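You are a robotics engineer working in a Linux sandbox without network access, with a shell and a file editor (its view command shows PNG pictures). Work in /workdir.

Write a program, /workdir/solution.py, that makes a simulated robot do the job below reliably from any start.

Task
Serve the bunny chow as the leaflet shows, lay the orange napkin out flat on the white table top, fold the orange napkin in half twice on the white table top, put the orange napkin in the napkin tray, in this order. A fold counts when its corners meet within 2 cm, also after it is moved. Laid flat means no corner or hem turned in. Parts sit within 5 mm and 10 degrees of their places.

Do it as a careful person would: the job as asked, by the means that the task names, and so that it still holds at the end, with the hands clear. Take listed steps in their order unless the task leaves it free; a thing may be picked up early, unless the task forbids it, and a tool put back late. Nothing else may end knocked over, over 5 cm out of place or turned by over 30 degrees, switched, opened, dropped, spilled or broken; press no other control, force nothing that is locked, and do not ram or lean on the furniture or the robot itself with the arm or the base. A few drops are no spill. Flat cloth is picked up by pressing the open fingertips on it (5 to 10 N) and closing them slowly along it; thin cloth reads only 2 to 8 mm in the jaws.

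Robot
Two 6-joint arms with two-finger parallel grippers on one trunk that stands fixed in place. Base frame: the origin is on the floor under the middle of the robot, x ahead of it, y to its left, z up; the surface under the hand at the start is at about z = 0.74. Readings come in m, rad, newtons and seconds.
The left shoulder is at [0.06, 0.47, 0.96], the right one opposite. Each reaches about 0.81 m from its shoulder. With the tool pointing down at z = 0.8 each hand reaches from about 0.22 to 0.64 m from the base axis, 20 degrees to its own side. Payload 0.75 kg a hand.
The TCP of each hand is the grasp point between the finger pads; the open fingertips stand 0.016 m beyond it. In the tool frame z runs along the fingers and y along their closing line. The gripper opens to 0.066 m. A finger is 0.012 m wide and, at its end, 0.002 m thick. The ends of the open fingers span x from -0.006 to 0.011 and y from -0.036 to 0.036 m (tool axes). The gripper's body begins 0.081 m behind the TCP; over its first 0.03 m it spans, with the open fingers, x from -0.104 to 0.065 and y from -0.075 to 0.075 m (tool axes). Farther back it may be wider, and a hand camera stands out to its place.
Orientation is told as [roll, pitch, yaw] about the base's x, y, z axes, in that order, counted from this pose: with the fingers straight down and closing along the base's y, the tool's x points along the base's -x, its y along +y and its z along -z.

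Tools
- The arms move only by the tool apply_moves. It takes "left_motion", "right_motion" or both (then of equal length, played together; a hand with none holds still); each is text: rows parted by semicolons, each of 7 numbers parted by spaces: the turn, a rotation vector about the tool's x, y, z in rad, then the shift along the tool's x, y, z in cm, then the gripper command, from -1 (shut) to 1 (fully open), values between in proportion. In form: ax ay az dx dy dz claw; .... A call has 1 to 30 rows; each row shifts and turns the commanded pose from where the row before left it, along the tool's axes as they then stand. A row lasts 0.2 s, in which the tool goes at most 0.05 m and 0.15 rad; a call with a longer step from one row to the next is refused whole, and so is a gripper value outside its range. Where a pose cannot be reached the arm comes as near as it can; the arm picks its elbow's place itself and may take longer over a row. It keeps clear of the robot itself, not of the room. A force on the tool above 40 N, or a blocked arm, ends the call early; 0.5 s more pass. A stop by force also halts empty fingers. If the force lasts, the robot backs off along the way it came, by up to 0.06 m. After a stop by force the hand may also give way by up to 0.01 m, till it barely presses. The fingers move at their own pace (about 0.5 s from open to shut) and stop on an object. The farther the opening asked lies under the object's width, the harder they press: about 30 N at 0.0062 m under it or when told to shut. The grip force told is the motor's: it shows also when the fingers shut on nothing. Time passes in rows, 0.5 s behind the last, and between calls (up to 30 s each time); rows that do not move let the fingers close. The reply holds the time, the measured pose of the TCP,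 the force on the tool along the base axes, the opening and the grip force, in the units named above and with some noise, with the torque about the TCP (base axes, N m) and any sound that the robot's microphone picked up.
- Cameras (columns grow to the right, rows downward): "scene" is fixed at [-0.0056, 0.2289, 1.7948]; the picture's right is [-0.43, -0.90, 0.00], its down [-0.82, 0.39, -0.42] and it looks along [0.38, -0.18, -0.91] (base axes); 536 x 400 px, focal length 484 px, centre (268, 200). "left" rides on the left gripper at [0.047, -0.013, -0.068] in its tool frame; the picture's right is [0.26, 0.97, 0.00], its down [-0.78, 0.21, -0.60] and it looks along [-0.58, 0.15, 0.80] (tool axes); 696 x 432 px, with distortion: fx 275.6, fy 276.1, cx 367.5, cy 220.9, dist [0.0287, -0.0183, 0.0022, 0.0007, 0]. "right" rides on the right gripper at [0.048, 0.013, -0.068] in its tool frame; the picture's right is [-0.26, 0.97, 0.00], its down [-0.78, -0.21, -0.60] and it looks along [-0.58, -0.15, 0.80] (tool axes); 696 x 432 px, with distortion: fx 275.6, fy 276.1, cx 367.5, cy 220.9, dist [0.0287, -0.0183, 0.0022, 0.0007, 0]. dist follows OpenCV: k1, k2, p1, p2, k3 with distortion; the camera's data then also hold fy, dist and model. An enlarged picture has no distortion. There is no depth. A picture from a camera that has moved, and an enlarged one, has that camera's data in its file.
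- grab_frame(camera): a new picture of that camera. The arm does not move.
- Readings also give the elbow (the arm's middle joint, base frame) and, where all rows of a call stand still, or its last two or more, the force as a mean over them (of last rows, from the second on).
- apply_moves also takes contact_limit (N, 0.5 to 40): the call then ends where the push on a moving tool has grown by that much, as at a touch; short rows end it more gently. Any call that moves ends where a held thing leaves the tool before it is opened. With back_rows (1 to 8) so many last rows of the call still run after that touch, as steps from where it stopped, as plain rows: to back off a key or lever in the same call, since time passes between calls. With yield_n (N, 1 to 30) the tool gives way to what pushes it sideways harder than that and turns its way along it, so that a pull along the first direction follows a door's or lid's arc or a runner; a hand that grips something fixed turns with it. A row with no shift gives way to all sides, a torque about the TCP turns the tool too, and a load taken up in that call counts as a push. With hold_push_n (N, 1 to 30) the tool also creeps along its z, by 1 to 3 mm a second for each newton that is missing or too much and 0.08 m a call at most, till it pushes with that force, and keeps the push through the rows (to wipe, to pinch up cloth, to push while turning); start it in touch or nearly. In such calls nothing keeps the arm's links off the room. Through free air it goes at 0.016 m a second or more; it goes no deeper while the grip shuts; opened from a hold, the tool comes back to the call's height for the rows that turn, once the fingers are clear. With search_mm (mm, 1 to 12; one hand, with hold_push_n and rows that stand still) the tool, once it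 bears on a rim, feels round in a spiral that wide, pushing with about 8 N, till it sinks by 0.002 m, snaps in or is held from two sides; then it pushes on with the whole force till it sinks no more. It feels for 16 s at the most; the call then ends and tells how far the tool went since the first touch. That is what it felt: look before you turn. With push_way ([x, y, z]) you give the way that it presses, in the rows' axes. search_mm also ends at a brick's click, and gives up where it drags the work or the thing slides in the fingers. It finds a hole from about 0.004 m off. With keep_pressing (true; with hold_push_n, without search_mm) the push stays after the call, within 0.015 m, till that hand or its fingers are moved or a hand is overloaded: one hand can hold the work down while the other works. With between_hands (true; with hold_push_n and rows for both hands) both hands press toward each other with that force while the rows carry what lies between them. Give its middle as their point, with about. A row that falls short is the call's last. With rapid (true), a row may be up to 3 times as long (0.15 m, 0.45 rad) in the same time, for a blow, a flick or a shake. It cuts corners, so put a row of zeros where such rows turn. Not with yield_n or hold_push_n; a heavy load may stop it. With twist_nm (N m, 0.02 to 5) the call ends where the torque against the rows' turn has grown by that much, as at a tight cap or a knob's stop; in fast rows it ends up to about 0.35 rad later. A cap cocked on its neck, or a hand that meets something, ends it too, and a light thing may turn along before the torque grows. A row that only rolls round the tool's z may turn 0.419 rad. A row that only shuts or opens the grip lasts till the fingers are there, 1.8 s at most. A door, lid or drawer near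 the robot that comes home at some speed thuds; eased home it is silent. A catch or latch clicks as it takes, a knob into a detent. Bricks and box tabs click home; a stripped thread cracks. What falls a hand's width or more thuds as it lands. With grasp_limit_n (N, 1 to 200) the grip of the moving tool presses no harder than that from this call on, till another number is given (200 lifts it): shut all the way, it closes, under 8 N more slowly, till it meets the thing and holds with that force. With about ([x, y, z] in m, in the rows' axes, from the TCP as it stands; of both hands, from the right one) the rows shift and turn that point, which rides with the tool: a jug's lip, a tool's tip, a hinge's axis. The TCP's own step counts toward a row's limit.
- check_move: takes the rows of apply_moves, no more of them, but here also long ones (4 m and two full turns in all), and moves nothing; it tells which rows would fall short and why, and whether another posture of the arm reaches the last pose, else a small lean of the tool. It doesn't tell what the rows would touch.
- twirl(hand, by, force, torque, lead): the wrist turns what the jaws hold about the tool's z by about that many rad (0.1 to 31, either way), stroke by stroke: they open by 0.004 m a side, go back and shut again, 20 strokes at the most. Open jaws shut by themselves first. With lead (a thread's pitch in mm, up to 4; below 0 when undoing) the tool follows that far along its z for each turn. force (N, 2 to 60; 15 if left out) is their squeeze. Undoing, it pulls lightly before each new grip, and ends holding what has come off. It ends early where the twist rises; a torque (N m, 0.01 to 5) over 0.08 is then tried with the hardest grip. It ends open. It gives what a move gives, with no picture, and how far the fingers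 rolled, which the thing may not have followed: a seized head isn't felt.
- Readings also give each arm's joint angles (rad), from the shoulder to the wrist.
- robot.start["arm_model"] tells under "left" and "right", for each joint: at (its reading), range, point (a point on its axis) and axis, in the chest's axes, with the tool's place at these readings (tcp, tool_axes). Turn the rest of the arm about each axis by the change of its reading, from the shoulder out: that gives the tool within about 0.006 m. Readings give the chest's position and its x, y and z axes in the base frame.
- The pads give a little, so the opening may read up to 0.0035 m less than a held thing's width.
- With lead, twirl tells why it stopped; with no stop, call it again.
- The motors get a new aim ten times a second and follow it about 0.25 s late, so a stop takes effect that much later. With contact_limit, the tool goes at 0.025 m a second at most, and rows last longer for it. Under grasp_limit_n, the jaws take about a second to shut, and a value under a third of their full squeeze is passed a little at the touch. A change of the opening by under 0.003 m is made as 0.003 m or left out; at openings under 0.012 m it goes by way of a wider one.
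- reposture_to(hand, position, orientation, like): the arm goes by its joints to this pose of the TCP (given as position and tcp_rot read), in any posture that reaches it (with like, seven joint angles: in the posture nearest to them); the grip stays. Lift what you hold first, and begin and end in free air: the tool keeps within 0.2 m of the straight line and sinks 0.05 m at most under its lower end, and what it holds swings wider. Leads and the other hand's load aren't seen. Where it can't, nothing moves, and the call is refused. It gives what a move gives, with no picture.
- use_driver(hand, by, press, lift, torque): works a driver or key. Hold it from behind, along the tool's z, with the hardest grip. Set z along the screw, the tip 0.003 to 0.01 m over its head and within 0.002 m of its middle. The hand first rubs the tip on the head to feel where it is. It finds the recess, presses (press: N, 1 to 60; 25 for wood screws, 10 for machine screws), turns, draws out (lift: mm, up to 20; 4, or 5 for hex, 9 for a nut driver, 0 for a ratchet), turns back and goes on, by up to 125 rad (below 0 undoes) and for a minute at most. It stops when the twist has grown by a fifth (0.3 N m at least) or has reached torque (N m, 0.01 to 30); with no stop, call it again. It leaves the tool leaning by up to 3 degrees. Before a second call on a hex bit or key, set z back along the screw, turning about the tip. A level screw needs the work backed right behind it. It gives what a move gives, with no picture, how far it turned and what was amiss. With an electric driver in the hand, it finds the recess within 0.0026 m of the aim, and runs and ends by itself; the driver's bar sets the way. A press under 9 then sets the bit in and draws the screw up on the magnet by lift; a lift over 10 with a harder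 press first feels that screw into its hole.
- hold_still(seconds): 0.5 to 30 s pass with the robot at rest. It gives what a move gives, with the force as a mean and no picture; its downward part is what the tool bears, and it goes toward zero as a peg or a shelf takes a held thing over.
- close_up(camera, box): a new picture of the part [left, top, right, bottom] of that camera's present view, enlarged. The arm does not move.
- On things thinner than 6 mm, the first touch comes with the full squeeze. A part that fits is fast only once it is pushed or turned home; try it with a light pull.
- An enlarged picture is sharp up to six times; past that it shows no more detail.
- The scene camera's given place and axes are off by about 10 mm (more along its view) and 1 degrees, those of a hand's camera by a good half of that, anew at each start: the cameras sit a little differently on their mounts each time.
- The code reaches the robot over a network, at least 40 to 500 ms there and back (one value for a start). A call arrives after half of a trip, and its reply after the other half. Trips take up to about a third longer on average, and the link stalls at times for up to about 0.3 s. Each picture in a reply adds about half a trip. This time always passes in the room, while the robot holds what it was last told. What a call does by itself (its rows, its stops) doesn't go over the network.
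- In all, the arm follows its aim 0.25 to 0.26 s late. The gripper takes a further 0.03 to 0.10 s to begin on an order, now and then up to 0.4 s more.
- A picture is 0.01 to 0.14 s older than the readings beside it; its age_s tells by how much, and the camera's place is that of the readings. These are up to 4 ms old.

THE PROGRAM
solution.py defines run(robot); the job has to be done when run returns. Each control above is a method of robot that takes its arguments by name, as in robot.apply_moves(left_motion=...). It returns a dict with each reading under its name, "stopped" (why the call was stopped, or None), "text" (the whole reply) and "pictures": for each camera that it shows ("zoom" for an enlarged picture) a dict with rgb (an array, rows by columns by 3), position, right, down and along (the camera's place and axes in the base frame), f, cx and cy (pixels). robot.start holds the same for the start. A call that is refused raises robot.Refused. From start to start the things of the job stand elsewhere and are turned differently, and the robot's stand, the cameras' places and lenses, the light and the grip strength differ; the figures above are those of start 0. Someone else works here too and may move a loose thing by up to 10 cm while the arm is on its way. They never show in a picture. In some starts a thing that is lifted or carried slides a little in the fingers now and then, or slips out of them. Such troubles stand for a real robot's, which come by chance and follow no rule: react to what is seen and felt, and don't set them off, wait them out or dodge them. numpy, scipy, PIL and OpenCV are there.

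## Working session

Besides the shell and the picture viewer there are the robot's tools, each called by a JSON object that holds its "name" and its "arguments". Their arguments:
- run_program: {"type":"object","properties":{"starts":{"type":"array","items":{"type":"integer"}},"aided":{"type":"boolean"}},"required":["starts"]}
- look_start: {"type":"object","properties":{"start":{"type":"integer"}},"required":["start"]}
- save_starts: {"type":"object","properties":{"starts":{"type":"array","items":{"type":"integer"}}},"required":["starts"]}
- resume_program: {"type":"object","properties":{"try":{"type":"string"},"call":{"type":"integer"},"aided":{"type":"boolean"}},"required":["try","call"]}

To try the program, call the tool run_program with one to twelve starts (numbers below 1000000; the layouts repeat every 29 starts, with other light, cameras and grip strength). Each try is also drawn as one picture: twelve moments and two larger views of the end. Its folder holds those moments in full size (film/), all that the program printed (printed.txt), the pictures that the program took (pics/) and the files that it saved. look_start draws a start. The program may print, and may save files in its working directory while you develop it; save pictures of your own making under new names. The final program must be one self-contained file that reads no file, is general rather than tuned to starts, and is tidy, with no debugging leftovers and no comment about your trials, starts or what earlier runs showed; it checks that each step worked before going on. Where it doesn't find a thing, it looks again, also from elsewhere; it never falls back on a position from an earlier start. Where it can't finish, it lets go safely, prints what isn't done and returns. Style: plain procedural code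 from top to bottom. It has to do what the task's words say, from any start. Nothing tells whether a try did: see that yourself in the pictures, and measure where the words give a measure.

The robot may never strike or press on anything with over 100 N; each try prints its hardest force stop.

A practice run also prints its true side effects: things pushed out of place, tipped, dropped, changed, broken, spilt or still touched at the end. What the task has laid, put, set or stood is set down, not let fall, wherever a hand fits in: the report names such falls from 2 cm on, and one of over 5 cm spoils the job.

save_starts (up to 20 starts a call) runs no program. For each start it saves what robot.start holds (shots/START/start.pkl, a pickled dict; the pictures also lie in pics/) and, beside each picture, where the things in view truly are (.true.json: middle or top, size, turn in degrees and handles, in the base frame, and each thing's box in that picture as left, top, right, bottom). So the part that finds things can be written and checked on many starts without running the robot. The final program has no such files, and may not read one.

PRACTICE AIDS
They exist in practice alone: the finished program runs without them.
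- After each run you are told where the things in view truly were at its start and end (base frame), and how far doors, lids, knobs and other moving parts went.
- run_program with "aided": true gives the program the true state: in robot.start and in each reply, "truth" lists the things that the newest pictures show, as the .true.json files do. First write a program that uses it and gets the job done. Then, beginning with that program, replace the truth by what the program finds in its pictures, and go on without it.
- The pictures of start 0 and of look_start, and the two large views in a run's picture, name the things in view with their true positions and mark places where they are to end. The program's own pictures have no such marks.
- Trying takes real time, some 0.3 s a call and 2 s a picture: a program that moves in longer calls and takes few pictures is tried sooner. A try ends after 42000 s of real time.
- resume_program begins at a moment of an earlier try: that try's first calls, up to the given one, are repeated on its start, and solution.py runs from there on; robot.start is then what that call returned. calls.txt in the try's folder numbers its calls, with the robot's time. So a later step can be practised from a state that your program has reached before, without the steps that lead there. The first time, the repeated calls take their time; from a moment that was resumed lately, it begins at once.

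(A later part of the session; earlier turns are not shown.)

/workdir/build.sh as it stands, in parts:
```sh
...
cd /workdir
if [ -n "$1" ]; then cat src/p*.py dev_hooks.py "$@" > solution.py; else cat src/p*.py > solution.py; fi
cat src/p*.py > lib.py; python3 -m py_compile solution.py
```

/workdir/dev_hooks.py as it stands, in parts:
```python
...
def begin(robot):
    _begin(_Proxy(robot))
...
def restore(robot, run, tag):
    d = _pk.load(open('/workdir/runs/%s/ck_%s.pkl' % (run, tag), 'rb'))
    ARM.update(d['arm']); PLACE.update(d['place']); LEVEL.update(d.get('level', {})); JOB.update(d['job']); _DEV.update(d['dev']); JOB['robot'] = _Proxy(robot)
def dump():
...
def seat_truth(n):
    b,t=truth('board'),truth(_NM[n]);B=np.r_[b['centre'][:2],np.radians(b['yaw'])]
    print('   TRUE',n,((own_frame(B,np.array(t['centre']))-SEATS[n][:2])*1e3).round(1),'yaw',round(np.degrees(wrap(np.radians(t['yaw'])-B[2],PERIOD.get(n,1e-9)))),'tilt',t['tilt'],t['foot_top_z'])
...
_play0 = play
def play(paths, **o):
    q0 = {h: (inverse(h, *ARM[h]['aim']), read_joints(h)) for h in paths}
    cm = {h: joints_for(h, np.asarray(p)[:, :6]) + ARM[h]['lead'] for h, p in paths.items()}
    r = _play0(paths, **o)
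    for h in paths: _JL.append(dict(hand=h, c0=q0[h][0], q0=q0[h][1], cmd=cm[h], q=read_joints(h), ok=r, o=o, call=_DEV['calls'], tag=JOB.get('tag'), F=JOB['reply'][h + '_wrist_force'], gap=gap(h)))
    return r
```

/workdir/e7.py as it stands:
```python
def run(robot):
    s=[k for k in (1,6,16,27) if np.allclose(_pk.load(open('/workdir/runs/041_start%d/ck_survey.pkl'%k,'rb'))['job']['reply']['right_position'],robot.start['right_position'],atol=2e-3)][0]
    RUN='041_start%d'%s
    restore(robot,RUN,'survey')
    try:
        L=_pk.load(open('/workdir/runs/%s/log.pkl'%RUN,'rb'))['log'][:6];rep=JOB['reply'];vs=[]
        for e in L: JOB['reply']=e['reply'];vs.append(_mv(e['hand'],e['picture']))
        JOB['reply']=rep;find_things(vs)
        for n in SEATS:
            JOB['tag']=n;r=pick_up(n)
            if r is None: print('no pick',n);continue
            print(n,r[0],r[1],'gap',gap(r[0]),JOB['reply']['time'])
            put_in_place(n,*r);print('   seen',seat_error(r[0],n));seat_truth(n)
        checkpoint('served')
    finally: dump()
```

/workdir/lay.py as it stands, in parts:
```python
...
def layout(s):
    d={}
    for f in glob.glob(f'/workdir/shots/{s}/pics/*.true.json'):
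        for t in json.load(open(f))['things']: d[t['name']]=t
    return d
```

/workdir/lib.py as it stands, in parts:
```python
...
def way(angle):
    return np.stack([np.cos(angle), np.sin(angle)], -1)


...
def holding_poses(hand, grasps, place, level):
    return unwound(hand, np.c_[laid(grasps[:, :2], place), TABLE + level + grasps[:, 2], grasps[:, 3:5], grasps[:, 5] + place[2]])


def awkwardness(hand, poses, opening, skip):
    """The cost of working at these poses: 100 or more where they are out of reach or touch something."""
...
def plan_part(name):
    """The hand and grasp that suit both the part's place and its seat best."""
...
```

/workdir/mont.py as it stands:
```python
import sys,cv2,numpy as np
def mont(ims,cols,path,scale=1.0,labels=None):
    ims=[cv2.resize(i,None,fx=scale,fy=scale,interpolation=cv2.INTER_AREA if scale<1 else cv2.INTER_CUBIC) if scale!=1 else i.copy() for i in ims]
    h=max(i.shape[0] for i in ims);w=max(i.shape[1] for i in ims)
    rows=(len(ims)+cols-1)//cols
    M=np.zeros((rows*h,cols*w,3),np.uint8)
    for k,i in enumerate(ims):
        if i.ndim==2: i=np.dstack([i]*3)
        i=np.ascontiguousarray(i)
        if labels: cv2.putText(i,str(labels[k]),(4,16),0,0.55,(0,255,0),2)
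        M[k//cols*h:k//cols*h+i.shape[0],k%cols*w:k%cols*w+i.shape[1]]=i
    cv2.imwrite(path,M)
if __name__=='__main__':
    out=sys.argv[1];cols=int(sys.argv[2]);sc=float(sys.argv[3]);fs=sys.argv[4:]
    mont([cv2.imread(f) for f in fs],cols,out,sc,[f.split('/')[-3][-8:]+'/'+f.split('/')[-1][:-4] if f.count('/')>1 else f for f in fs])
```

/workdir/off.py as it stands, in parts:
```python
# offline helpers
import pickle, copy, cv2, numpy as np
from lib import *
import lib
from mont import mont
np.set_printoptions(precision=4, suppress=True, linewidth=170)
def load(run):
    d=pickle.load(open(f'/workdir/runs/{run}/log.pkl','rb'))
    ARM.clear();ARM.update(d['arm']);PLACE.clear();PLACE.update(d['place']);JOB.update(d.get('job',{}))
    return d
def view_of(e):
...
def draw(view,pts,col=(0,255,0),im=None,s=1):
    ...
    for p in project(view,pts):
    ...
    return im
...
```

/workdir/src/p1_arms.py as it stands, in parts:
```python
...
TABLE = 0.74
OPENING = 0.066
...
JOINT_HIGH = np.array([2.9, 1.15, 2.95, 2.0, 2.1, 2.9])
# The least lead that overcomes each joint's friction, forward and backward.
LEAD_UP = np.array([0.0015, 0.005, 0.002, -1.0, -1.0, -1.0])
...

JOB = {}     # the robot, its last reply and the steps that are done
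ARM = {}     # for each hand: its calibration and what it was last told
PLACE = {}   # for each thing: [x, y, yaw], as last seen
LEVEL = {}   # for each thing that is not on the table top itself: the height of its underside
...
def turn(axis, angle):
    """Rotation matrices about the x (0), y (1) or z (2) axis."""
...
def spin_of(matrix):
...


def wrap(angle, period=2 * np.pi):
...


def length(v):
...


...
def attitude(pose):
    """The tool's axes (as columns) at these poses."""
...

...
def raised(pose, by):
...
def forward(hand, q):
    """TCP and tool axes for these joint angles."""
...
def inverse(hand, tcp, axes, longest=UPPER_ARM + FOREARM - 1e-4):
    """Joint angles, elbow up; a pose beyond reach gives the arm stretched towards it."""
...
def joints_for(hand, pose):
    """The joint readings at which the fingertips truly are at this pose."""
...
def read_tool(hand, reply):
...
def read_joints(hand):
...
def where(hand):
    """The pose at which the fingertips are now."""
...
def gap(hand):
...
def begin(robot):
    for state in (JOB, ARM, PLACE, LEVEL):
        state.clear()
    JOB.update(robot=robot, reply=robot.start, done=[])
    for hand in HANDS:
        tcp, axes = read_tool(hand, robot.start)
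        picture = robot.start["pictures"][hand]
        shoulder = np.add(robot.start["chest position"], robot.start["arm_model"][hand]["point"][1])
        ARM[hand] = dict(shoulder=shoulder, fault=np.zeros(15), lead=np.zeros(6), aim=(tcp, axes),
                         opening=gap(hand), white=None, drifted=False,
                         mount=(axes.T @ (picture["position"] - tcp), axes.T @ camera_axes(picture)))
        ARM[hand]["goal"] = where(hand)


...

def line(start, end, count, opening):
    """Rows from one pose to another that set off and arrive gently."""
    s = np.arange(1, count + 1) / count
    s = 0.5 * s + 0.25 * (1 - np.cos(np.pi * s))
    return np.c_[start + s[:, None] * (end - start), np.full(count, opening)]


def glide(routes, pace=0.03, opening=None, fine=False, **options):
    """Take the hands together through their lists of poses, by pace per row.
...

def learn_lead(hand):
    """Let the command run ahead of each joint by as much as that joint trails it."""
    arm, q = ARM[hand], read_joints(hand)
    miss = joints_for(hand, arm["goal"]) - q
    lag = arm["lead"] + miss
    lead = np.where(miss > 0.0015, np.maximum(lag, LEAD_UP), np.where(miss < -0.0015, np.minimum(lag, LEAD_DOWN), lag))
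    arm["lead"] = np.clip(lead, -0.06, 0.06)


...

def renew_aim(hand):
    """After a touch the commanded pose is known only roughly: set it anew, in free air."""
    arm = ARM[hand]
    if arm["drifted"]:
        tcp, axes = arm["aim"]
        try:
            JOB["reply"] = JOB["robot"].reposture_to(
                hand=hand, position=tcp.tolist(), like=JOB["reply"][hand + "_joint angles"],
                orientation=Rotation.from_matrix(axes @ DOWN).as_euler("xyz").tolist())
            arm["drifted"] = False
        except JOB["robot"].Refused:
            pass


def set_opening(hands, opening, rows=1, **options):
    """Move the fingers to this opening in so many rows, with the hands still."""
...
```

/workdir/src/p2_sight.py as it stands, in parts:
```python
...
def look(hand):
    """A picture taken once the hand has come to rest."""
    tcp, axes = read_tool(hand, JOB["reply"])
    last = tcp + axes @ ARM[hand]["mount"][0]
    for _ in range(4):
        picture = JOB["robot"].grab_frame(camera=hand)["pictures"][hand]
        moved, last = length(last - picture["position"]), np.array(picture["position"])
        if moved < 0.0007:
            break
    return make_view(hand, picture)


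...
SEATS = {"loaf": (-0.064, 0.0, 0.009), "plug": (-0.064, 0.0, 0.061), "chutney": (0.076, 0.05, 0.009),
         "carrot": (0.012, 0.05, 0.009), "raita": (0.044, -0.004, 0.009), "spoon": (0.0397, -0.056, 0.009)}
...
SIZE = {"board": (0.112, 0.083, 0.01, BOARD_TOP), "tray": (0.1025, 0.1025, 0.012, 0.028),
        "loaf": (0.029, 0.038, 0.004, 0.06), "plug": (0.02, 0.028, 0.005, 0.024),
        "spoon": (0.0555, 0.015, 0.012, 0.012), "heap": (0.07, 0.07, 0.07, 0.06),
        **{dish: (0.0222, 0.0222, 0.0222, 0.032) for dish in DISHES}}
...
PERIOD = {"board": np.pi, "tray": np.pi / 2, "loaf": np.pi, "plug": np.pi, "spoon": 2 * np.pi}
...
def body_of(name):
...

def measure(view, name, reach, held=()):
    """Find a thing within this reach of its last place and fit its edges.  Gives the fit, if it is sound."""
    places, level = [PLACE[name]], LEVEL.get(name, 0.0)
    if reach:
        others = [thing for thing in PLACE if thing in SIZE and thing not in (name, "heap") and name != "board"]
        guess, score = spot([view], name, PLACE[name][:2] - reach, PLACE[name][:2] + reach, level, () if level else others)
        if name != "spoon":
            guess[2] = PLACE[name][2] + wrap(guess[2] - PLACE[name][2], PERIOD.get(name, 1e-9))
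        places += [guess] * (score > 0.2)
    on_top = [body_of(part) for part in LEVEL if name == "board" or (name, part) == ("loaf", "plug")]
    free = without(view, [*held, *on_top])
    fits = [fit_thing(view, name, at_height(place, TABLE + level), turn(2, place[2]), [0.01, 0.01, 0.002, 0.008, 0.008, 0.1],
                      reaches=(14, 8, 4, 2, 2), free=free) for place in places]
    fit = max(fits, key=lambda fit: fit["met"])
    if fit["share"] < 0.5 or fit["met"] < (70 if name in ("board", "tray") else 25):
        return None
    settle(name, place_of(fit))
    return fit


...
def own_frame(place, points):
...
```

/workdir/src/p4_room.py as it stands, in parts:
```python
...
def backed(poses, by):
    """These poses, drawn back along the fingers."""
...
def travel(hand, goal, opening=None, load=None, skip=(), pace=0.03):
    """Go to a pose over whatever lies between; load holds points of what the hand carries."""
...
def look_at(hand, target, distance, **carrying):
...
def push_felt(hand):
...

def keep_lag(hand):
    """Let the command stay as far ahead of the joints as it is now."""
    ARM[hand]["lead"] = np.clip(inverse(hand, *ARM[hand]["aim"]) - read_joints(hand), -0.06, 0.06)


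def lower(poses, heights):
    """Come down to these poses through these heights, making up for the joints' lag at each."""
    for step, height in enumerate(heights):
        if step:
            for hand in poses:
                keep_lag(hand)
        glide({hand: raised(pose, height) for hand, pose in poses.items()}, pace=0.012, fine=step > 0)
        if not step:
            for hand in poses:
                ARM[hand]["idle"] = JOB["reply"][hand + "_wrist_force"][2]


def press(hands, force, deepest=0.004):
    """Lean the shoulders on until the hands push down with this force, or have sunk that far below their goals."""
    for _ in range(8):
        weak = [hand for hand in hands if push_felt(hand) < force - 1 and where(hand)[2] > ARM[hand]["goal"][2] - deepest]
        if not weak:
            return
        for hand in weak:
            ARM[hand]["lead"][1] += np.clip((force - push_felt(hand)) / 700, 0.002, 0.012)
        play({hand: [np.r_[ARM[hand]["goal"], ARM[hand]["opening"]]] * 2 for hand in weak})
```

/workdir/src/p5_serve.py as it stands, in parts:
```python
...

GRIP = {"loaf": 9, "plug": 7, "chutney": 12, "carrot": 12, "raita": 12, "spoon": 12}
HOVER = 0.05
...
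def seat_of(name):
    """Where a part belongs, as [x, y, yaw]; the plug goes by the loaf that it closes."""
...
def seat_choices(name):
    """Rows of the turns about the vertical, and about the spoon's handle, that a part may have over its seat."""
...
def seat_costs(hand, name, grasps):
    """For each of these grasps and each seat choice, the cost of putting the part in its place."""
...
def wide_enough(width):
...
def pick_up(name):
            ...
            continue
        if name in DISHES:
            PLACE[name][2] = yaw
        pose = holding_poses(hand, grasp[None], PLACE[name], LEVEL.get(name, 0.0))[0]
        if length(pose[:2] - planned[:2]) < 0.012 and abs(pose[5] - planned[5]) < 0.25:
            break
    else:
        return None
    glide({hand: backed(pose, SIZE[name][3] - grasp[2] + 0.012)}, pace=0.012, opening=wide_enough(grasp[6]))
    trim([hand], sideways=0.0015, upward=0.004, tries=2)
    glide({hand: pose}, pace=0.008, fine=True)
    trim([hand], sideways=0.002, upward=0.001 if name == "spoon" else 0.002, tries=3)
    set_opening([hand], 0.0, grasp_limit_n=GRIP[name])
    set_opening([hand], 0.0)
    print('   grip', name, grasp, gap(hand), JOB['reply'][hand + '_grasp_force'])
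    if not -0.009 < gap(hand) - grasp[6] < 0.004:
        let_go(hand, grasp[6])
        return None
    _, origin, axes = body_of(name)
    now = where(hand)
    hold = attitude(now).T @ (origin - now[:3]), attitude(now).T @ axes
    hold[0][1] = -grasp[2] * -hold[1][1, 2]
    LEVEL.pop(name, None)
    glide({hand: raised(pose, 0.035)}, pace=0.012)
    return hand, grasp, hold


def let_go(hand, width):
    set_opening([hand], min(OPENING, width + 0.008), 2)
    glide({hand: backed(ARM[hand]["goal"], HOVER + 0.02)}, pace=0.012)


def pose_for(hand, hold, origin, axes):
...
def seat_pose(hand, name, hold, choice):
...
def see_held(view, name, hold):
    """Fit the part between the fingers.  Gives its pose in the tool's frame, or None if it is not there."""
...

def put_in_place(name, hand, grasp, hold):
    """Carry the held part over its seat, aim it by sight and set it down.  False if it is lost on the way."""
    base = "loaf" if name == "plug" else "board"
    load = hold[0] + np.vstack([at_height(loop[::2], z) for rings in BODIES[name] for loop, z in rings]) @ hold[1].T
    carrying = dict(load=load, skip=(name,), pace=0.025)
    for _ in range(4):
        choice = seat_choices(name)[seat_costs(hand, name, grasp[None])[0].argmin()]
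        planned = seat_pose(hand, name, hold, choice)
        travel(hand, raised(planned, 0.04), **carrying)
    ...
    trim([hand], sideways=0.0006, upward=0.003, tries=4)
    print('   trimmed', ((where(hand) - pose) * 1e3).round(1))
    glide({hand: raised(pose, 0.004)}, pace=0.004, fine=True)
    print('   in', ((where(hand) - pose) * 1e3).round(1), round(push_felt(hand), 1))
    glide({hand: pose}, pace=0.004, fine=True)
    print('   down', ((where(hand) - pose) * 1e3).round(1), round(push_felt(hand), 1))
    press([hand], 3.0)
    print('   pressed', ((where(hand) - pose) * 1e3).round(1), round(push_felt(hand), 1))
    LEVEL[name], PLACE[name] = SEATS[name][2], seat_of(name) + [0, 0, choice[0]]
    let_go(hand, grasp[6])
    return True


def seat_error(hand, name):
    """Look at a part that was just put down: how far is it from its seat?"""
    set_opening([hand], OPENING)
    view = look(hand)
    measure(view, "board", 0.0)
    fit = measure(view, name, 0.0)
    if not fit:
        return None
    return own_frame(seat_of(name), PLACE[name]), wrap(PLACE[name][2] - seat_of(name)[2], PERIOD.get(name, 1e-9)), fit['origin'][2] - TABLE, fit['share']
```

View /workdir/v/a.png

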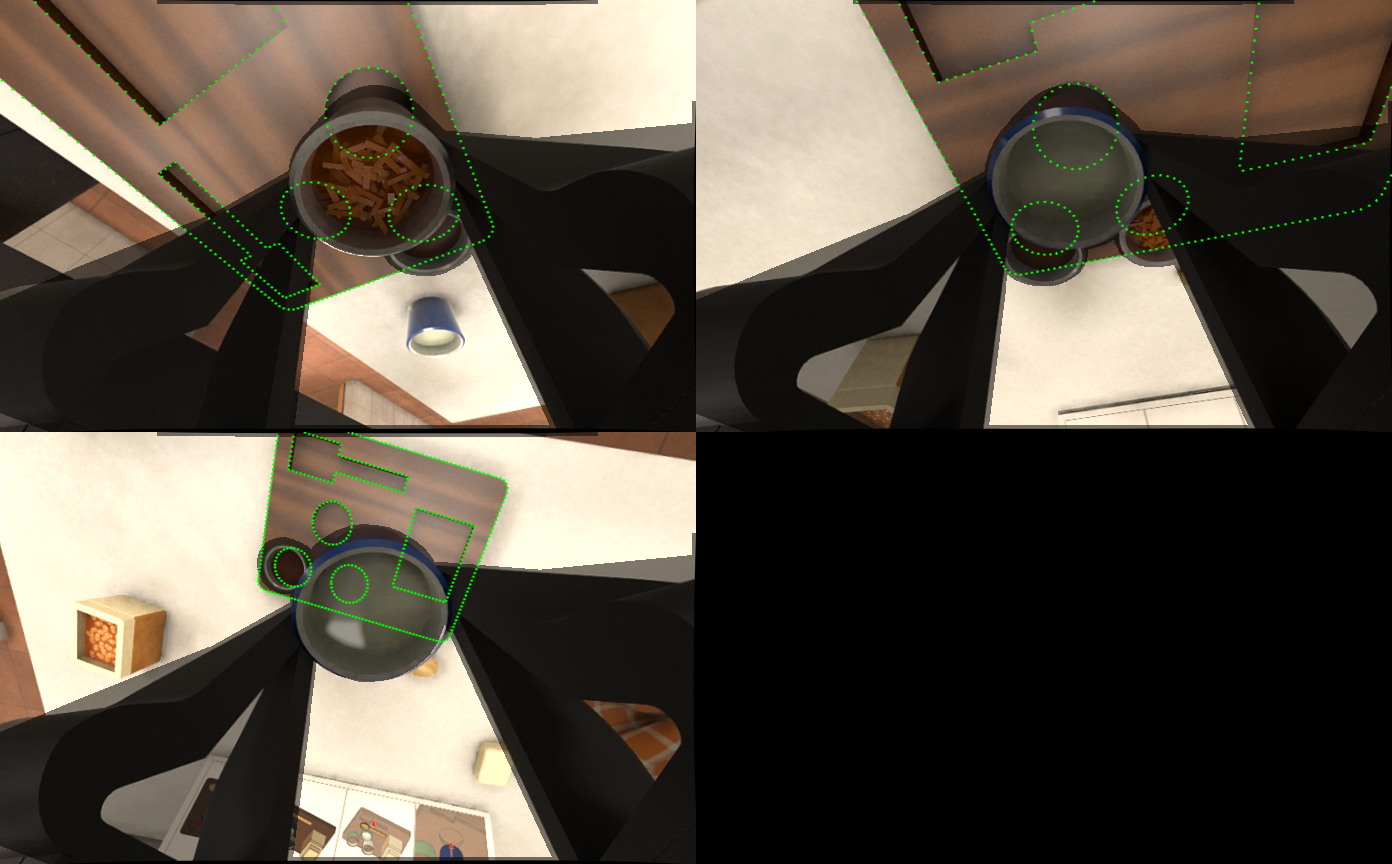

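```bash
cd /workdir && python3 - <<'E'
p='src/p1_arms.py';s=open(p).read()
old=s[s.index("# The least lead that overcomes"):s.index("JOB = {}")]
s=s.replace(old,'''# A first guess of how far each joint trails its command when it runs backward and forward.
TRAIL = np.array([[-0.002, -0.015, -0.008, -0.002, -0.005, -0.002], [0.002, 0.0, 0.0, 0.002, 0.0, 0.002]])

''')
s=s.replace('''lead=np.zeros(6), aim=(tcp, axes),
''','''lead=np.zeros(6), trail=TRAIL.copy(), aim=(tcp, axes),
''')
old=s[s.index("def play(paths"):s.index("def line(")]
s=s.replace(old,'''def learn_trail(hand, commands, before):
    """Note how far the joints that ran in this move trail their commands."""
    q = read_joints(hand)
    last_step = commands[-1] - commands[max(len(commands) - 4, 0)]
    for trail, sign in zip(ARM[hand]["trail"], (-1, 1)):
        ran = (sign * (q - before) > 0.008) & (sign * last_step > 0.003)
        trail += 0.35 * np.clip(commands[-1] - q - trail, -0.015, 0.015) * ran


def play(paths, **options):
    """Run rows of [pose, opening] for one or both hands.  True if nothing stopped them."""
    count = max(len(path) for path in paths.values())
    for first in range(0, count, 30):
        motions, commands = {}, {}
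        for hand, path in paths.items():
            arm = ARM[hand]
            part = np.asarray(path)[np.minimum(np.arange(first, min(first + 30, count)), len(path) - 1)]
            commands[hand] = np.vstack([inverse(hand, *arm["aim"]), joints_for(hand, part[:, :6]) + arm["lead"]])
            aims = [arm["aim"], *zip(*forward(hand, commands[hand][1:]))]
            rows = [np.r_[spin_of(a.T @ b), a.T @ (q - p) * 100, np.clip(2 * opening / OPENING - 1, -1, 1)]
                    for (p, a), (q, b), opening in zip(aims, aims[1:], part[:, 6])]
            motions[hand + "_motion"] = ";".join(" ".join("%.5f" % v for v in row) for row in rows)
            arm.update(aim=aims[-1], goal=part[-1, :6], opening=part[-1, 6])
        before = {hand: read_joints(hand) for hand in paths}
        reply = JOB["reply"] = JOB["robot"].apply_moves(**motions, **options)
        for hand in paths:
            if reply["stopped"] or "hold_push_n" in options or any(key.startswith(hand + " hand") for key in reply):
                ARM[hand].update(aim=read_tool(hand, reply), goal=where(hand), lead=np.zeros(6), drifted=True)
            else:
                learn_trail(hand, commands[hand], before[hand])
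        if reply["stopped"]:
            return False
    return True


''')
old=s[s.index("def learn_lead(hand)"):s.index("def renew_aim(")]
s=s.replace(old,'''def creep(poses, pace=0.008):
    """A short, exact move: the command runs ahead of each joint by as much as that joint will trail it."""
    for hand, pose in poses.items():
        arm, q = ARM[hand], read_joints(hand)
        to_go, lag = joints_for(hand, pose) - q, inverse(hand, *arm["aim"]) - q
        back, forth = 0.7 * arm["trail"] + 0.3 * arm["trail"].mean(0)
        lead = np.where(to_go > 0.0015, np.maximum(lag, forth), np.where(to_go < -0.0015, np.minimum(lag, back), lag))
        arm["lead"] = np.clip(lead, -0.06, 0.06)
    return glide(poses, pace, fine=True)


def trim(hands, within, tries=3):
    """Correct these hands sideways, at the height they have got to."""
    for _ in range(tries):
        misses = {hand: where(hand) - ARM[hand]["goal"] for hand in hands}
        astray = {hand: raised(ARM[hand]["goal"], miss[2]) for hand, miss in misses.items()
                  if length(miss[:2]) > within or length(wrap(miss[3:])) > 0.02}
        if not astray:
            return
        creep(astray)


''')
open(p,'w').write(s)

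p='src/p4_room.py';s=open(p).read()
old=s[s.index("def keep_lag(hand)"):s.index("def press(")]
s=s.replace(old,'''def lower(poses, heights):
    """Come down to these poses through these heights, noting at the first what force is felt in free air."""
    for step, height in enumerate(heights):
        creep({hand: raised(pose, height) for hand, pose in poses.items()}, pace=0.012)
        if not step:
            for hand in poses:
                ARM[hand]["idle"] = JOB["reply"][hand + "_wrist_force"][2]


''')
open(p,'w').write(s)

p='src/p2_sight.py';s=open(p).read()
s=s.replace('''def measure(view, name, reach, held=()):
    """Find a thing within this reach of its last place and fit its edges.  Gives the fit, if it is sound."""''','''def measure(view, name, reach, held=(), tilt=0.008):
    """Find a thing within this reach of its last place and fit its edges.  Gives the fit, if it is sound."""''')
s=s.replace('''turn(2, place[2]), [0.01, 0.01, 0.002, 0.008, 0.008, 0.1],
                      reaches=(14, 8, 4, 2, 2), free=free) for place in places]''','''turn(2, place[2]),
                      [0.01, 0.01, 0.002 + tilt / 30, tilt, tilt, 0.1], reaches=(14, 8, 4, 2, 2), free=free) for place in places]''')
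s=s.replace('''    if fit["share"] < 0.5 or fit["met"] < (70 if name in ("board", "tray") else 25):''','''    if fit["share"] < 0.5 or fit["met"] * fit["share"] < (30 if name in ("board", "tray") else 18):''')
open(p,'w').write(s)

p='src/p5_serve.py';s=open(p).read()
old=s[s.index("    glide({hand: backed(pose, SIZE[name][3] - grasp[2] + 0.012)}"):s.index("    _, origin, axes = body_of(name)")]
s=s.replace(old,'''    above = SIZE[name][3] - grasp[2] + 0.012
    glide({hand: backed(pose, above + 0.012)}, pace=0.012, opening=wide_enough(grasp[6]))
    for back in (above, above / 4, 0.0):
        creep({hand: backed(pose, back)})
        print('   to', ((where(hand) - backed(pose, back)) * 1e3).round(1))
    trim([hand], 0.002, 2)
    set_opening([hand], 0.0, grasp_limit_n=GRIP[name])
    set_opening([hand], 0.0)
    print('   grip', name, grasp, gap(hand), JOB['reply'][hand + '_grasp_force'], ((where(hand) - pose) * 1e3).round(1))
    if not 0.7 * grasp[6] - 0.003 < gap(hand) < grasp[6] + 0.005:
        let_go(hand, grasp[6])
        return None
''')
old=s[s.index("    for _ in range(4):\n        choice = seat_choices"):s.index("    LEVEL[name], PLACE[name] = SEATS")]
s=s.replace(old,'''    seen = False
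    for _ in range(4):
        choice = seat_choices(name)[seat_costs(hand, name, grasp[None])[0].argmin()]
        planned = seat_pose(hand, name, hold, choice)
        travel(hand, raised(planned, 0.04), **carrying)
        if gap(hand) < grasp[6] / 2:
            return False
        view = look(hand)
        hold = see_held(view, name, hold) or hold
        seen = measure(view, base, 0.0, held_body(view, name, hold)) or seen
        pose = seat_pose(hand, name, hold, choice)
        print('   aim', ((pose - planned) * 1e3).round(1), seen and (seen['met'], round(seen['share'], 2)))
        if seen and length(pose[:2] - planned[:2]) < 0.012:
            break
        view = look_at(hand, PLACE["board"], 0.33, **carrying)
        seen = measure(view, "board", 0.14, held_body(view, name, hold))
    pose = raised(pose, 0.004 * (name == "spoon"))
    pose[:2] += JOB.get('err', 0)
    for z in (0.028, 0.018, 0.012):
        lower({hand: pose}, [z])
        print('   z', z, ((where(hand) - pose) * 1e3).round(1))
    trim([hand], 0.0007)
    print('   trimmed', ((where(hand) - pose) * 1e3).round(1))
    for z in (0.005, 0.0):
        creep({hand: raised(pose, z)})
        print('   z', z, ((where(hand) - pose) * 1e3).round(1), round(push_felt(hand), 1))
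    press([hand], 3.0)
    print('   pressed', ((where(hand) - pose) * 1e3).round(1), round(push_felt(hand), 1))
    if where(hand)[2] - pose[2] > 0.003:
        seat_truth(name)
        down = attitude(where(hand)).T @ [0, 0, -1.0]
        play({hand: [np.r_[ARM[hand]["goal"], 0.0]] * 3}, hold_push_n=6, search_mm=5, push_way=down.tolist())
        print('   searched', ((where(hand) - pose) * 1e3).round(1), round(push_felt(hand), 1), JOB['reply']['time'], JOB['reply']['text'][-330:])
''')
s=s.replace('''def put_in_place(name''','''def held_body(view, name, hold):
    tip, tool = view["tool"]
    return [(name, tip + tool @ hold[0], tool @ hold[1])]


def put_in_place(name''')
s=s.replace('''    glide({hand: backed(ARM[hand]["goal"], HOVER + 0.02)}, pace=0.012)
''','''    glide({hand: backed(ARM[hand]["goal"], HOVER + 0.02)}, pace=0.012)
    renew_aim(hand)
''')
s=s.replace('''    fit = measure(view, name, 0.0)
    if not fit:
        return None
    return own_frame(seat_of(name), PLACE[name]), wrap(PLACE[name][2] - seat_of(name)[2], PERIOD.get(name, 1e-9)), fit['origin'][2] - TABLE, fit['share']''','''    fit = measure(view, name, 0.0, tilt=0.15)
    if not fit:
        return None
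    return (own_frame(seat_of(name), PLACE[name]) * 1e3).round(1), np.degrees(wrap(PLACE[name][2] - seat_of(name)[2], PERIOD.get(name, 1e-9))).round(1).item(), round(float(fit['origin'][2] - TABLE), 4), np.degrees(np.arccos(fit['axes'][2, 2])).round(1).item(), round(float(fit['share']), 2)''')
s=s.replace('GRIP = {"loaf": 9, "plug": 7, "chutney": 12, "carrot": 12, "raita": 12, "spoon": 12}','GRIP = {"loaf": 9, "plug": 7, "chutney": 20, "carrot": 20, "raita": 20, "spoon": 20}')
open(p,'w').write(s)
p='dev_hooks.py';s=open(p).read()
s=s.replace("ARM.update(d['arm']); PLACE","ARM.update(d['arm']); [a.setdefault('trail', TRAIL.copy()) for a in ARM.values()]; PLACE")
open(p,'w').write(s)
E
sed -i "s/            JOB\['tag'\]=n;r=pick_up(n)/            JOB['tag']=n;JOB['err']=np.array([.002,.002])*(n in('carrot','raita','loaf'));r=pick_up(n)/" e7.py; ./build.sh e7.py
```

```text
(no output)
```

{"name": "resume_program", "arguments": {"try": "041_start1", "call": 50, "aided": true}}

```text
start 1: the program ran to its end; ended at 328 s after 137 calls; force stops 0; side effects: none; picture: runs/047_start1/film.png
truly, at the start (base frame, m): serving board middle [0.341, -0.168, 0.748], turned -96.0 degrees; curry-filled loaf middle [0.492, -0.443, 0.77], turned 79.0 degrees; bread plug middle [0.586, 0.037, 0.752], turned -86.0 degrees; sambal spoon middle [0.469, -0.121, 0.746], turned 88.0 degrees; carrot sambal dish middle [0.535, -0.325, 0.756], turned -18.0 degrees; chutney dish middle [0.553, -0.059, 0.756], turned -13.0 degrees; raita dish middle [0.334, -0.352, 0.756], turned 115.0 degrees; orange napkin middle [0.475, 0.188, 0.755], its own corners [[0.447, 0.202, 0.74], [0.418, 0.111, 0.76], [0.496, 0.051, 0.741], [0.566, 0.292, 0.741]], 38% lying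 open; white table top top [0.556, 0.04, 0.74], turned -90.0 degrees; tray top [0.38, 0.401, 0.745], turned -88.0 degrees; leaflet middle [0.769, -0.151, 0.873], turned -91.0 degrees; napkin tray middle [0.38, 0.401, 0.754], turned -88.0 degrees
truly, at the end (base frame, m): serving board middle [0.345, -0.168, 0.748], turned -96.0 degrees; curry-filled loaf middle [0.352, -0.105, 0.782], turned -96.0 degrees; bread plug middle [0.586, 0.037, 0.752], turned -86.0 degrees; sambal spoon middle [0.284, -0.2, 0.755], turned -96.0 degrees; carrot sambal dish middle [0.392, -0.185, 0.765], turned -88.0 degrees; chutney dish middle [0.386, -0.248, 0.765], turned -92.0 degrees; raita dish middle [0.336, -0.212, 0.765], turned 130.0 degrees; orange napkin middle [0.475, 0.188, 0.755], its own corners [[0.447, 0.202, 0.74], [0.418, 0.111, 0.76], [0.496, 0.051, 0.741], [0.566, 0.292, 0.741]], 38% lying open; white table top top [0.556, 0.04, 0.74], turned -90.0 degrees; tray top [0.38, 0.401, 0.745], turned -88.0 degrees; napkin tray middle [0.38, 0.401, 0.754], turned -88.0 degrees
 4.8 -0.5]
   grip carrot [ 0.      0.      0.017   0.     -0.      2.618   0.0415] 0.0416 19.5 [ 0.1  0.1 -1.  -0.6  1.9 -2.5]
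carrot right [ 0.      0.      0.017   0.     -0.      2.618   0.0415] gap 0.0416 233.6
   held carrot 101 0.87 [ 1.5 -0.2 -1.7] [0.3 0.3 0.1]
   aim [-0.3  1.9 -1.7  5.  -4.9  3.1] (80, np.float64(0.93))
   z 0.028 [ 1.8  1.1 29.7 -8.  -9.1  2.7]
   z 0.018 [-0.5 -1.2 16.5  3.2  4.6  2. ]
   z 0.012 [-0.1 -0.3 12.3 -1.  -1.1  0.4]
   trimmed [-0.1 -0.3 12.3 -1.  -1.1  0.4]
   z 0.005 [-0.5 -0.4  6.8 -0.3  1.3 -2. ] 4.5
   z 0.0 [-0.4 -1.7  2.   0.4  5.7 -5.3] 9.2
   pressed [-0.4 -1.7  2.   0.4  5.7 -5.3] 9.2
   seen (array([ 0.6, -0.9]), 0.0, 0.0088, 0.8, 0.92)
   TRUE carrot [ 0.9 -0.4] yaw 0 tilt 0 [0.749, 0.781]
   to [-0.7 -0.4 -0.3 -0.9  5.   0.6]
   to [-1.2 -0.1  0.4  1.8 -5.4  4.2]
   to [ 1.   0.3 -0.2 -5.3  7.3  5.4]
   grip raita [ 0.      0.      0.017   0.     -0.      2.8798  0.0415] 0.042 19.2 [ 0.3 -0.3 -1.3 -3.3  4.4  7.3]
raita right [ 0.      0.      0.017   0.     -0.      2.8798  0.0415] gap 0.042 267.9
   held raita 81 0.69 [ 1.7  0.1 -0.2] [-0.1  0.3  0.2]
   aim [-2.5 -0.6 -0.2 -0.9 -4.5 -0.8] (41, np.float64(1.0))
   z 0.028 [ 0.2 -0.3 27.4 -1.6  1.5  2.3]
   z 0.018 [-1.2 -0.3 17.5  4.2 -2.7 -0.6]
   z 0.012 [-1.  -0.  11.   4.5 -4.3  0.9]
   trimmed [-0.1  0.2  9.9 -0.4  0.8  0.7]
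   z 0.005 [-0.4  0.   6.   1.9  0.1  0.3] 3.1
   z 0.0 [ 1.2 -1.8  2.2 -5.1  0.3 -3.9] 12.1
   pressed [ 1.2 -1.8  2.2 -5.1  0.3 -3.9] 12.1
   seen (array([ 0.7, -0.1]), -0.0, 0.0083, 1.3, 0.85)
   TRUE raita [ 0.7 -0.4] yaw 0 tilt 0 [0.749, 0.781]
   to [-0.2 -0.4  0.4  3.5  2.8  3.1]
   to [ 2.2  1.1  1.3 -3.9 -3.7  1.7]
   to [ 1.   0.5  0.5 -3.  -3.1 -5.8]
   grip spoon [-0.04    0.      0.0028  0.     -0.      0.      0.011 ] 0.0109 17.1 [ 0.6  0.1 -0.5 -3.1 -3.  -6. ]
spoon right [-0.04    0.      0.0028  0.     -0.      0.      0.011 ] gap 0.0109 303.4
   held spoon 69 0.88 [-0.2 -0.1 -1.1] [ 0.6 -0.5  0.2]
   aim [-0.7 -0.9 -0.8 10.1  9.   7.4] (34, np.float64(0.97))
   z 0.028 [ 0.6 -1.8 27.8  8.1  2.6  5.5]
   z 0.018 [-1.4 -2.2 15.5 -7.1 -8.   3.2]
   z 0.012 [ 0.3  2.3 12.2  5.1  7.5 -2.8]
   trimmed [-0.3 -0.2 12.  -0.8 -4.4  0.7]
   z 0.005 [ 0.3  0.5  6.1 -0.4 -1.6  0.1] -0.1
   z 0.0 [ 0.3  0.3  0.8 -1.   3.3  3.6] 4.7
   pressed [ 0.3  0.3  0.8 -1.   3.3  3.6] 4.7
   seen (array([ 0.3, -1.6]), 0.1, 0.0088, 0.6, 0.98)
   TRUE spoon [-1.5 -1.3] yaw 0 tilt 0 [0.749, 0.761]
checkpoint served call 187 time 326.8
```

```bash
cd /workdir && r=$(ls -d runs/* | tail -1); echo $r; head -n -18 $r/printed.txt
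```

```text
runs/047_start1
   to [-0.8 -0.5 -1.6  1.3 -3.3 -6.9]
   to [-1.1 -0.1 -1.6 -1.5  8.2 -6.7]
   to [ 1.1  0.6  0.2 -0.6 -8.3  8. ]
   grip loaf [ 0.      0.      0.038   0.     -0.     -1.5708  0.058 ] 0.049 6.3 [ 0.4  0.9 -1.5  1.3 -6.3  8. ]
loaf right [ 0.      0.      0.038   0.     -0.     -1.5708  0.058 ] gap 0.049 100.7
   held loaf 84 0.65 [-2.2 -2.9 -1.2] [-0.6 -3.7 -0.3]
   aim [ -0.4  -3.2  -1.2 -10.1  65.2  -6.1] False
   held loaf 81 0.63 [-0.3 -0.1  0.1] [ 0.1 -0.2  0. ]
   aim [ 0.1 -0.   0.1  2.   4.3  0.1] (40, np.float64(1.0))
   z 0.028 [-1.1 -2.6 26.7  9.8 -8.4 -1.1]
   z 0.018 [ 1.8  1.8 19.4 -5.1  6.   3. ]
   z 0.012 [-0.9 -0.2 11.1 -4.6  1.6  0.2]
   trimmed [ 0.6  1.3  7.6 -1.5 -1.3 -1.8]
   z 0.005 [ 0.4  0.8  5.3 -4.4  2.9 -0.2] -0.9
   z 0.0 [-0.3  0.7  1.9 -3.2  1.1 -2.5] 2.7
   pressed [-0.3  0.7  1.9 -3.2  1.1 -2.5] 2.7
   seen (array([1.3, 3.1]), 0.1, 0.0113, 6.3, 0.94)
   TRUE loaf [0.5 1.4] yaw 0 tilt 5 [0.749, 0.816]
no pick plug
   to [ 0.2  0.  -0.3 -2.1  3.8  2.7]
   to [ 0.5 -0.2 -0.6  4.1  1.2  4.5]
   to [-0.7  0.6  0.1  0.2 -1.4 -1.4]
   grip chutney [0.     0.     0.017  0.     0.5    4.1888 0.0415] 0.0416 18.6 [-0.9  1.5 -0.3 -4.7 -4.7 -6.1]
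chutney right [0.     0.     0.017  0.     0.5    4.1888 0.0415] gap 0.0416 170.8
   held chutney 121 0.85 [ 0.7  0.1 -0.8] [ 0.1  0.1 -0. ]
   aim [ 0.4  1.1 -1.   2.2 -2.  -1.2] (90, np.float64(0.87))
   z 0.028 [ 0.  -2.2 27.8 -0.9  8.5  4.5]
   z 0.018 [-0.9  0.4 17.6  1.3 -4.6  4.3]
   z 0.012 [-0.4  0.9 12.6  2.4 -3.9 -4.9]
   trimmed [-0.5 -1.  12.1  2.   1.8  1.7]
   z 0.005 [ 0.9  1.5  6.8 -8.1 -0.5 -7.6] 1.7
   z 0.0 [ 1.6 -0.2  3.9 -5.3  3.2 -7.9] 9.4
   pressed [ 1.6 -0.2  3.9 -5.3  3.2 -7.9] 9.4
   TRUE chutney [-1.8  0. ] yaw 0 tilt 5 [0.751, 0.789]
   searched [  3.3  -2.   -3.  -17.5   8.   50.8] 1.2 210.8 487, 0.0, 2.066, -0.873, 0.67, -1.016]
right_elbow: [0.1821, -0.3201, 1.1974]
right joints allow a turn about the tool's z of: [4.014, -1.92]
the right tool went since the first touch: [0.0013, -0.002, -0.0066]
chest position: [-0.0001, 0.0001, 0.9601]
chest axes: [[1.0, 0.0, 0.0001], [0.0, 1.0, -0.0002], [-0.0001, 0.0002, 1.0]]
   seen (array([-1.1, -0.7]), -0.0, 0.0091, 0.9, 0.97)
   TRUE chutney [-1.6  0.4] yaw 0 tilt 0 [0.749, 0.781]
   to [-0.8  1.5 -0.7 -4.7 -1.4 -0.1]
   to [-1.  -0.3 -1.8  5.8 -0.2  6.9]
   to [ 0.7  0.3  0.9 -0.7  4.8 -0.5]
   grip carrot [ 0.      0.      0.017   0.     -0.      2.618   0.0415] 0.0416 19.5 [ 0.1  0.1 -1.  -0.6  1.9 -2.5]
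carrot right [ 0.      0.      0.017   0.     -0.      2.618   0.0415] gap 0.0416 233.6
   held carrot 101 0.87 [ 1.5 -0.2 -1.7] [0.3 0.3 0.1]
   aim [-0.3  1.9 -1.7  5.  -4.9  3.1] (80, np.float64(0.93))
   z 0.028 [ 1.8  1.1 29.7 -8.  -9.1  2.7]
   z 0.018 [-0.5 -1.2 16.5  3.2  4.6  2. ]
   z 0.012 [-0.1 -0.3 12.3 -1.  -1.1  0.4]
   trimmed [-0.1 -0.3 12.3 -1.  -1.1  0.4]
   z 0.005 [-0.5 -0.4  6.8 -0.3  1.3 -2. ] 4.5
   z 0.0 [-0.4 -1.7  2.   0.4  5.7 -5.3] 9.2
   pressed [-0.4 -1.7  2.   0.4  5.7 -5.3] 9.2
   seen (array([ 0.6, -0.9]), 0.0, 0.0088, 0.8, 0.92)
   TRUE carrot [ 0.9 -0.4] yaw 0 tilt 0 [0.749, 0.781]
   to [-0.7 -0.4 -0.3 -0.9  5.   0.6]
   to [-1.2 -0.1  0.4  1.8 -5.4  4.2]
   to [ 1.   0.3 -0.2 -5.3  7.3  5.4]
   grip raita [ 0.      0.      0.017   0.     -0.      2.8798  0.0415] 0.042 19.2 [ 0.3 -0.3 -1.3 -3.3  4.4  7.3]
raita right [ 0.      0.      0.017   0.     -0.      2.8798  0.0415] gap 0.042 267.9
   held raita 81 0.69 [ 1.7  0.1 -0.2] [-0.1  0.3  0.2]
   aim [-2.5 -0.6 -0.2 -0.9 -4.5 -0.8] (41, np.float64(1.0))
   z 0.028 [ 0.2 -0.3 27.4 -1.6  1.5  2.3]
   z 0.018 [-1.2 -0.3 17.5  4.2 -2.7 -0.6]
   z 0.012 [-1.  -0.  11.   4.5 -4.3  0.9]
   trimmed [-0.1  0.2  9.9 -0.4  0.8  0.7]
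   z 0.005 [-0.4  0.   6.   1.9  0.1  0.3] 3.1
   z 0.0 [ 1.2 -1.8  2.2 -5.1  0.3 -3.9] 12.1
   pressed [ 1.2 -1.8  2.2 -5.1  0.3 -3.9] 12.1
   seen (array([ 0.7, -0.1]), -0.0, 0.0083, 1.3, 0.85)
```

```bash
cd /workdir && cat lay.py && cat > t18.py <<'E'
from off import *
from lay import layout
import time,sys
class R: pass
for s in (map(int,sys.argv[1:]) if sys.argv[1:] else range(29)):
    r=R();r.start=pickle.load(open(f'shots/{s}/start.pkl','rb'));begin(r)
    T=layout(s)
    for n,k in dict(board='serving board',tray='napkin tray',loaf='curry-filled loaf',plug='bread plug',spoon='sambal spoon',carrot='carrot sambal dish',chutney='chutney dish',raita='raita dish',leaflet='leaflet').items():
        if k in T: PLACE[n]=np.r_[T[k]['centre'][:2],np.radians(T[k]['yaw'])]
    if 'leaflet' in PLACE: PLACE['leaflet'][2]+=np.pi/2;PLACE['leaflet'][:2]-=.0965*way(PLACE['leaflet'][2])
    PLACE['heap']=np.r_[T['orange napkin']['centre'][:2],0]
    out=[];t=time.time()
    for n in SEATS:
        if n not in PLACE: out.append(n+' ??');continue
        h,g=plan_part(n)
        if h is None: out.append('%s NONE(%.2f %.2f %.0f)'%(n.upper(),*PLACE[n][:2],np.degrees(PLACE[n][2])))
        else:
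            c=seat_costs(h,n,g[None])[0];c0=awkwardness(h,holding_poses(h,g[None],PLACE[n],0),wide_enough(g[6]),(n,))[0]
            out.append('%s%s p%.1f r%.1f c%.0f+%.0f'%(h[0],'w' if g[6]==.056 else '',g[4],g[3]+seat_choices(n)[c.argmin()][1],c0,c.min()))
        PLACE[n]=seat_of(n).copy();LEVEL[n]=SEATS[n][2]
    print(s,' | '.join(out).replace('-0.0','0').replace('0.0','0'),'%.1fs'%(time.time()-t))
E
python3 t18.py
```

```text
import json,glob,numpy as np
def layout(s):
    d={}
    for f in glob.glob(f'/workdir/shots/{s}/pics/*.true.json'):
        for t in json.load(open(f))['things']: d[t['name']]=t
    return d
0 r p0 r0 c0+0 | r p-0.1 r0 c0+0 | r p0 r0 c0+0 | r p-0.4 r0 c0+0 | r p0 r0 c0+0 | r p-0.1 r-0.1 c0+1 1.7s
1 r p0 r0 c0+0 | l p-0.6 r-0.1 c2+0 | r p-0.5 r0 c0+0 | r p0 r0 c0+0 | r p0 r0 c0+0 | r p0 r0 c0+0 1.7s
2 r p0 r0 c0+0 | r p0 r0 c0+0 | r p0 r0 c0+0 | r p0 r0 c0+0 | r p0 r0 c0+0 | r p-0.2 r0.1 c0+0 1.7s
3 r p0 r0 c0+0 | r p-0.2 r0 c0+0 | r p0 r0 c0+0 | r p0 r0 c0+0 | r p0 r0 c0+0 | r p-0.1 r-0.3 c0+3 1.8s
4 r p0 r0 c0+0 | r p0 r0 c0+0 | r p0 r0 c0+0 | r p0 r0 c0+0 | r p0 r0 c0+0 | r p0 r0 c0+0 1.8s
5 r p0 r0 c0+0 | r p-0.1 r0 c0+0 | r p0 r0 c0+0 | r p0 r0 c0+0 | r p0 r0 c0+0 | r p0 r0 c0+0 1.6s
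6 r p0 r0 c0+0 | r p0 r0 c0+0 | r p0.4 r0 c0+0 | r p0.3 r0 c0+0 | r p0 r0 c0+0 | SPOON NONE(0.58 02 -19) 1.4s
7 r p0 r0 c0+0 | r p0 r0 c0+0 | r p-0.5 r0 c0+0 | r p0 r0 c0+0 | r p0 r0 c0+0 | SPOON NONE(0.52 07 -166) 1.8s
8 r p0 r0 c0+0 | r p0 r0 c0+0 | r p0.2 r0 c0+0 | r p0 r0 c0+0 | r p0 r0 c0+0 | r p0 r-0.1 c0+0 1.8s
9 r p0 r0 c0+0 | r p0 r0 c0+0 | r p0 r0 c0+0 | r p0 r0 c0+0 | r p0 r0 c0+0 | r p-0.1 r-0.5 c0+6 1.8s
10 r p0 r0 c0+0 | l p-0.5 r0 c0+0 | r p0 r0 c0+0 | r p0 r0 c0+0 | r p0 r0 c0+0 | r p0.5 r0.4 c1+3 1.6s
11 r p0 r0.1 c1+0 | r p0.1 r0 c0+0 | r p0 r0 c0+0 | r p0 r0 c0+0 | r p0 r0 c0+0 | r p0.1 r0 c1+0 1.8s
12 r p0 r0 c0+0 | r p-0.1 r0 c0+0 | r p0 r0 c0+0 | r p0 r0 c0+0 | r p0 r0 c0+0 | r p0 r0 c1+0 1.8s
13 r p0 r0 c0+0 | r p0 r0 c0+0 | r p0 r0 c0+0 | r p0 r0 c0+0 | r p0 r0 c0+0 | r p0 r0.1 c0+0 1.8s
14 r p0 r0 c0+0 | r p0.5 r0.1 c1+0 | r p0.3 r0 c0+0 | r p0 r0 c0+0 | r p0.1 r0 c0+0 | r p0.6 r0.1 c2+2 1.4s
15 r p0 r0 c0+0 | r p-0.2 r0 c0+0 | r p0 r0 c0+0 | r p0.2 r0 c0+0 | r p0 r0 c0+0 | r p-0.1 r-0.5 c0+6 1.9s
16 r p0.1 r0 c0+0 | r p0 r0 c0+0 | r p0 r0 c0+0 | r p-0.3 r0 c0+0 | r p0 r0 c0+0 | l p0 r0 c0+0 2.1s
17 r p0 r0 c0+0 | r p0 r0 c0+0 | r p0.1 r0 c0+0 | r p0 r0 c0+0 | r p0.1 r0 c0+0 | l p-0.6 r0.1 c0+1 2.3s
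18 r p0 r0 c0+0 | r p0 r0 c0+0 | r p0 r0 c0+0 | r p0.2 r0 c0+0 | r p0 r0 c0+0 | r p-0.3 r0.3 c1+1 1.6s
19 r p0 r0 c0+0 | r p0.5 r-0.1 c1+0 | r p0 r0 c0+0 | r p0 r0 c0+0 | r p0 r0 c0+0 | r p-0.3 r0 c1+0 1.6s
20 r p0 r0 c0+0 | r p0 r0 c0+0 | r p0 r0 c0+0 | r p0 r0 c0+0 | r p0 r0 c0+0 | r p0.1 r0 c1+0 1.8s
21 r p0 r0 c0+0 | r p0 r0 c0+0 | r p0 r0 c0+0 | r p0 r0 c0+0 | r p0 r0 c0+0 | r p-0.1 r0.2 c1+0 1.7s
22 r p0 r0 c0+0 | r p0 r0 c0+0 | r p0 r0 c0+0 | r p0 r0 c0+0 | r p0 r0 c0+0 | r p0 r0 c0+0 1.8s
23 r p0 r0 c0+0 | r p0 r0.1 c0+0 | r p0 r0 c0+0 | r p0 r0 c0+0 | r p0 r0 c0+0 | r p0 r-0.3 c0+0 1.9s
24 r p0 r0 c0+0 | r p0 r0 c0+0 | r p0 r0 c0+0 | r p0 r0 c0+0 | r p0 r0 c0+0 | r p0 r0 c0+0 1.9s
25 r p0 r0 c0+0 | r p0 r0 c0+0 | r p0 r0 c0+0 | r p0 r0 c0+0 | r p0 r0 c0+0 | r p0 r0.3 c0+1 1.9s
26 r p0 r0 c0+0 | r p0 r0 c0+0 | r p0.4 r0 c0+0 | r p0 r0 c0+0 | r p0 r0 c0+0 | r p0 r0 c0+0 1.7s
27 LOAF NONE(0.49 -0.22 123) | r p0 r-0.1 c0+0 | r p0 r0 c0+0 | r p0 r0 c0+0 | r p0 r0 c0+0 | r p0 r0 c0+0 1.9s
28 r p0 r0 c0+0 | r p0 r0 c0+0 | r p0 r0 c0+0 | r p0.1 r0 c0+0 | r p0 r0 c0+0 | r p-0.1 r-0.5 c0+6 1.7s
```

```bash
cd /workdir && python3 -c "
from lay import *
for s in (27,6,7):
    print(s,{k[:12]:(t['centre'][:2],t.get('yaw')) for k,t in layout(s).items() if 'centre' in t})
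" && python3 - <<'E'
import cv2,numpy as np
ims=[cv2.resize(cv2.imread(f'/workdir/shots/{s}/pics/000_scene.png')[60:340,90:500],None,fx=1.15,fy=1.15,interpolation=cv2.INTER_CUBIC) for s in (27,6,7)]
cv2.imwrite('/workdir/v/a.png',np.hstack(ims))
E
```

```text
27 {'serving boar': ([0.277, -0.242], -4.0), 'curry-filled': ([0.487, -0.217], 123.0), 'bread plug': ([0.509, -0.446], -103.0), 'sambal spoon': ([0.379, -0.064], -22.0), 'carrot samba': ([0.319, -0.546], 45.0), 'chutney dish': ([0.412, -0.399], 138.0), 'raita dish': ([0.326, -0.409], 163.0), 'orange napki': ([0.408, 0.132], None), 'leaflet': ([0.662, -0.172], -92.0), 'napkin tray': ([0.362, 0.382], -80.0)}
6 {'serving boar': ([0.414, -0.07], 92.0), 'curry-filled': ([0.53, -0.282], -60.0), 'bread plug': ([0.368, -0.308], -123.0), 'sambal spoon': ([0.584, 0.023], -19.0), 'carrot samba': ([0.627, -0.193], 151.0), 'chutney dish': ([0.568, -0.091], -96.0), 'raita dish': ([0.609, -0.384], -33.0), 'orange napki': ([0.559, 0.23], None)}
7 {'serving boar': ([0.313, -0.077], -88.0), 'curry-filled': ([0.487, -0.305], 133.0), 'bread plug': ([0.468, -0.171], 114.0), 'sambal spoon': ([0.52, 0.07], -166.0), 'carrot samba': ([0.25, -0.242], 104.0), 'chutney dish': ([0.539, -0.024], 35.0), 'raita dish': ([0.341, -0.259], -174.0), 'orange napki': ([0.385, 0.293], None), 'leaflet': ([0.715, -0.024], -91.0), 'napkin tray': ([0.343, 0.558], -71.0)}
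```

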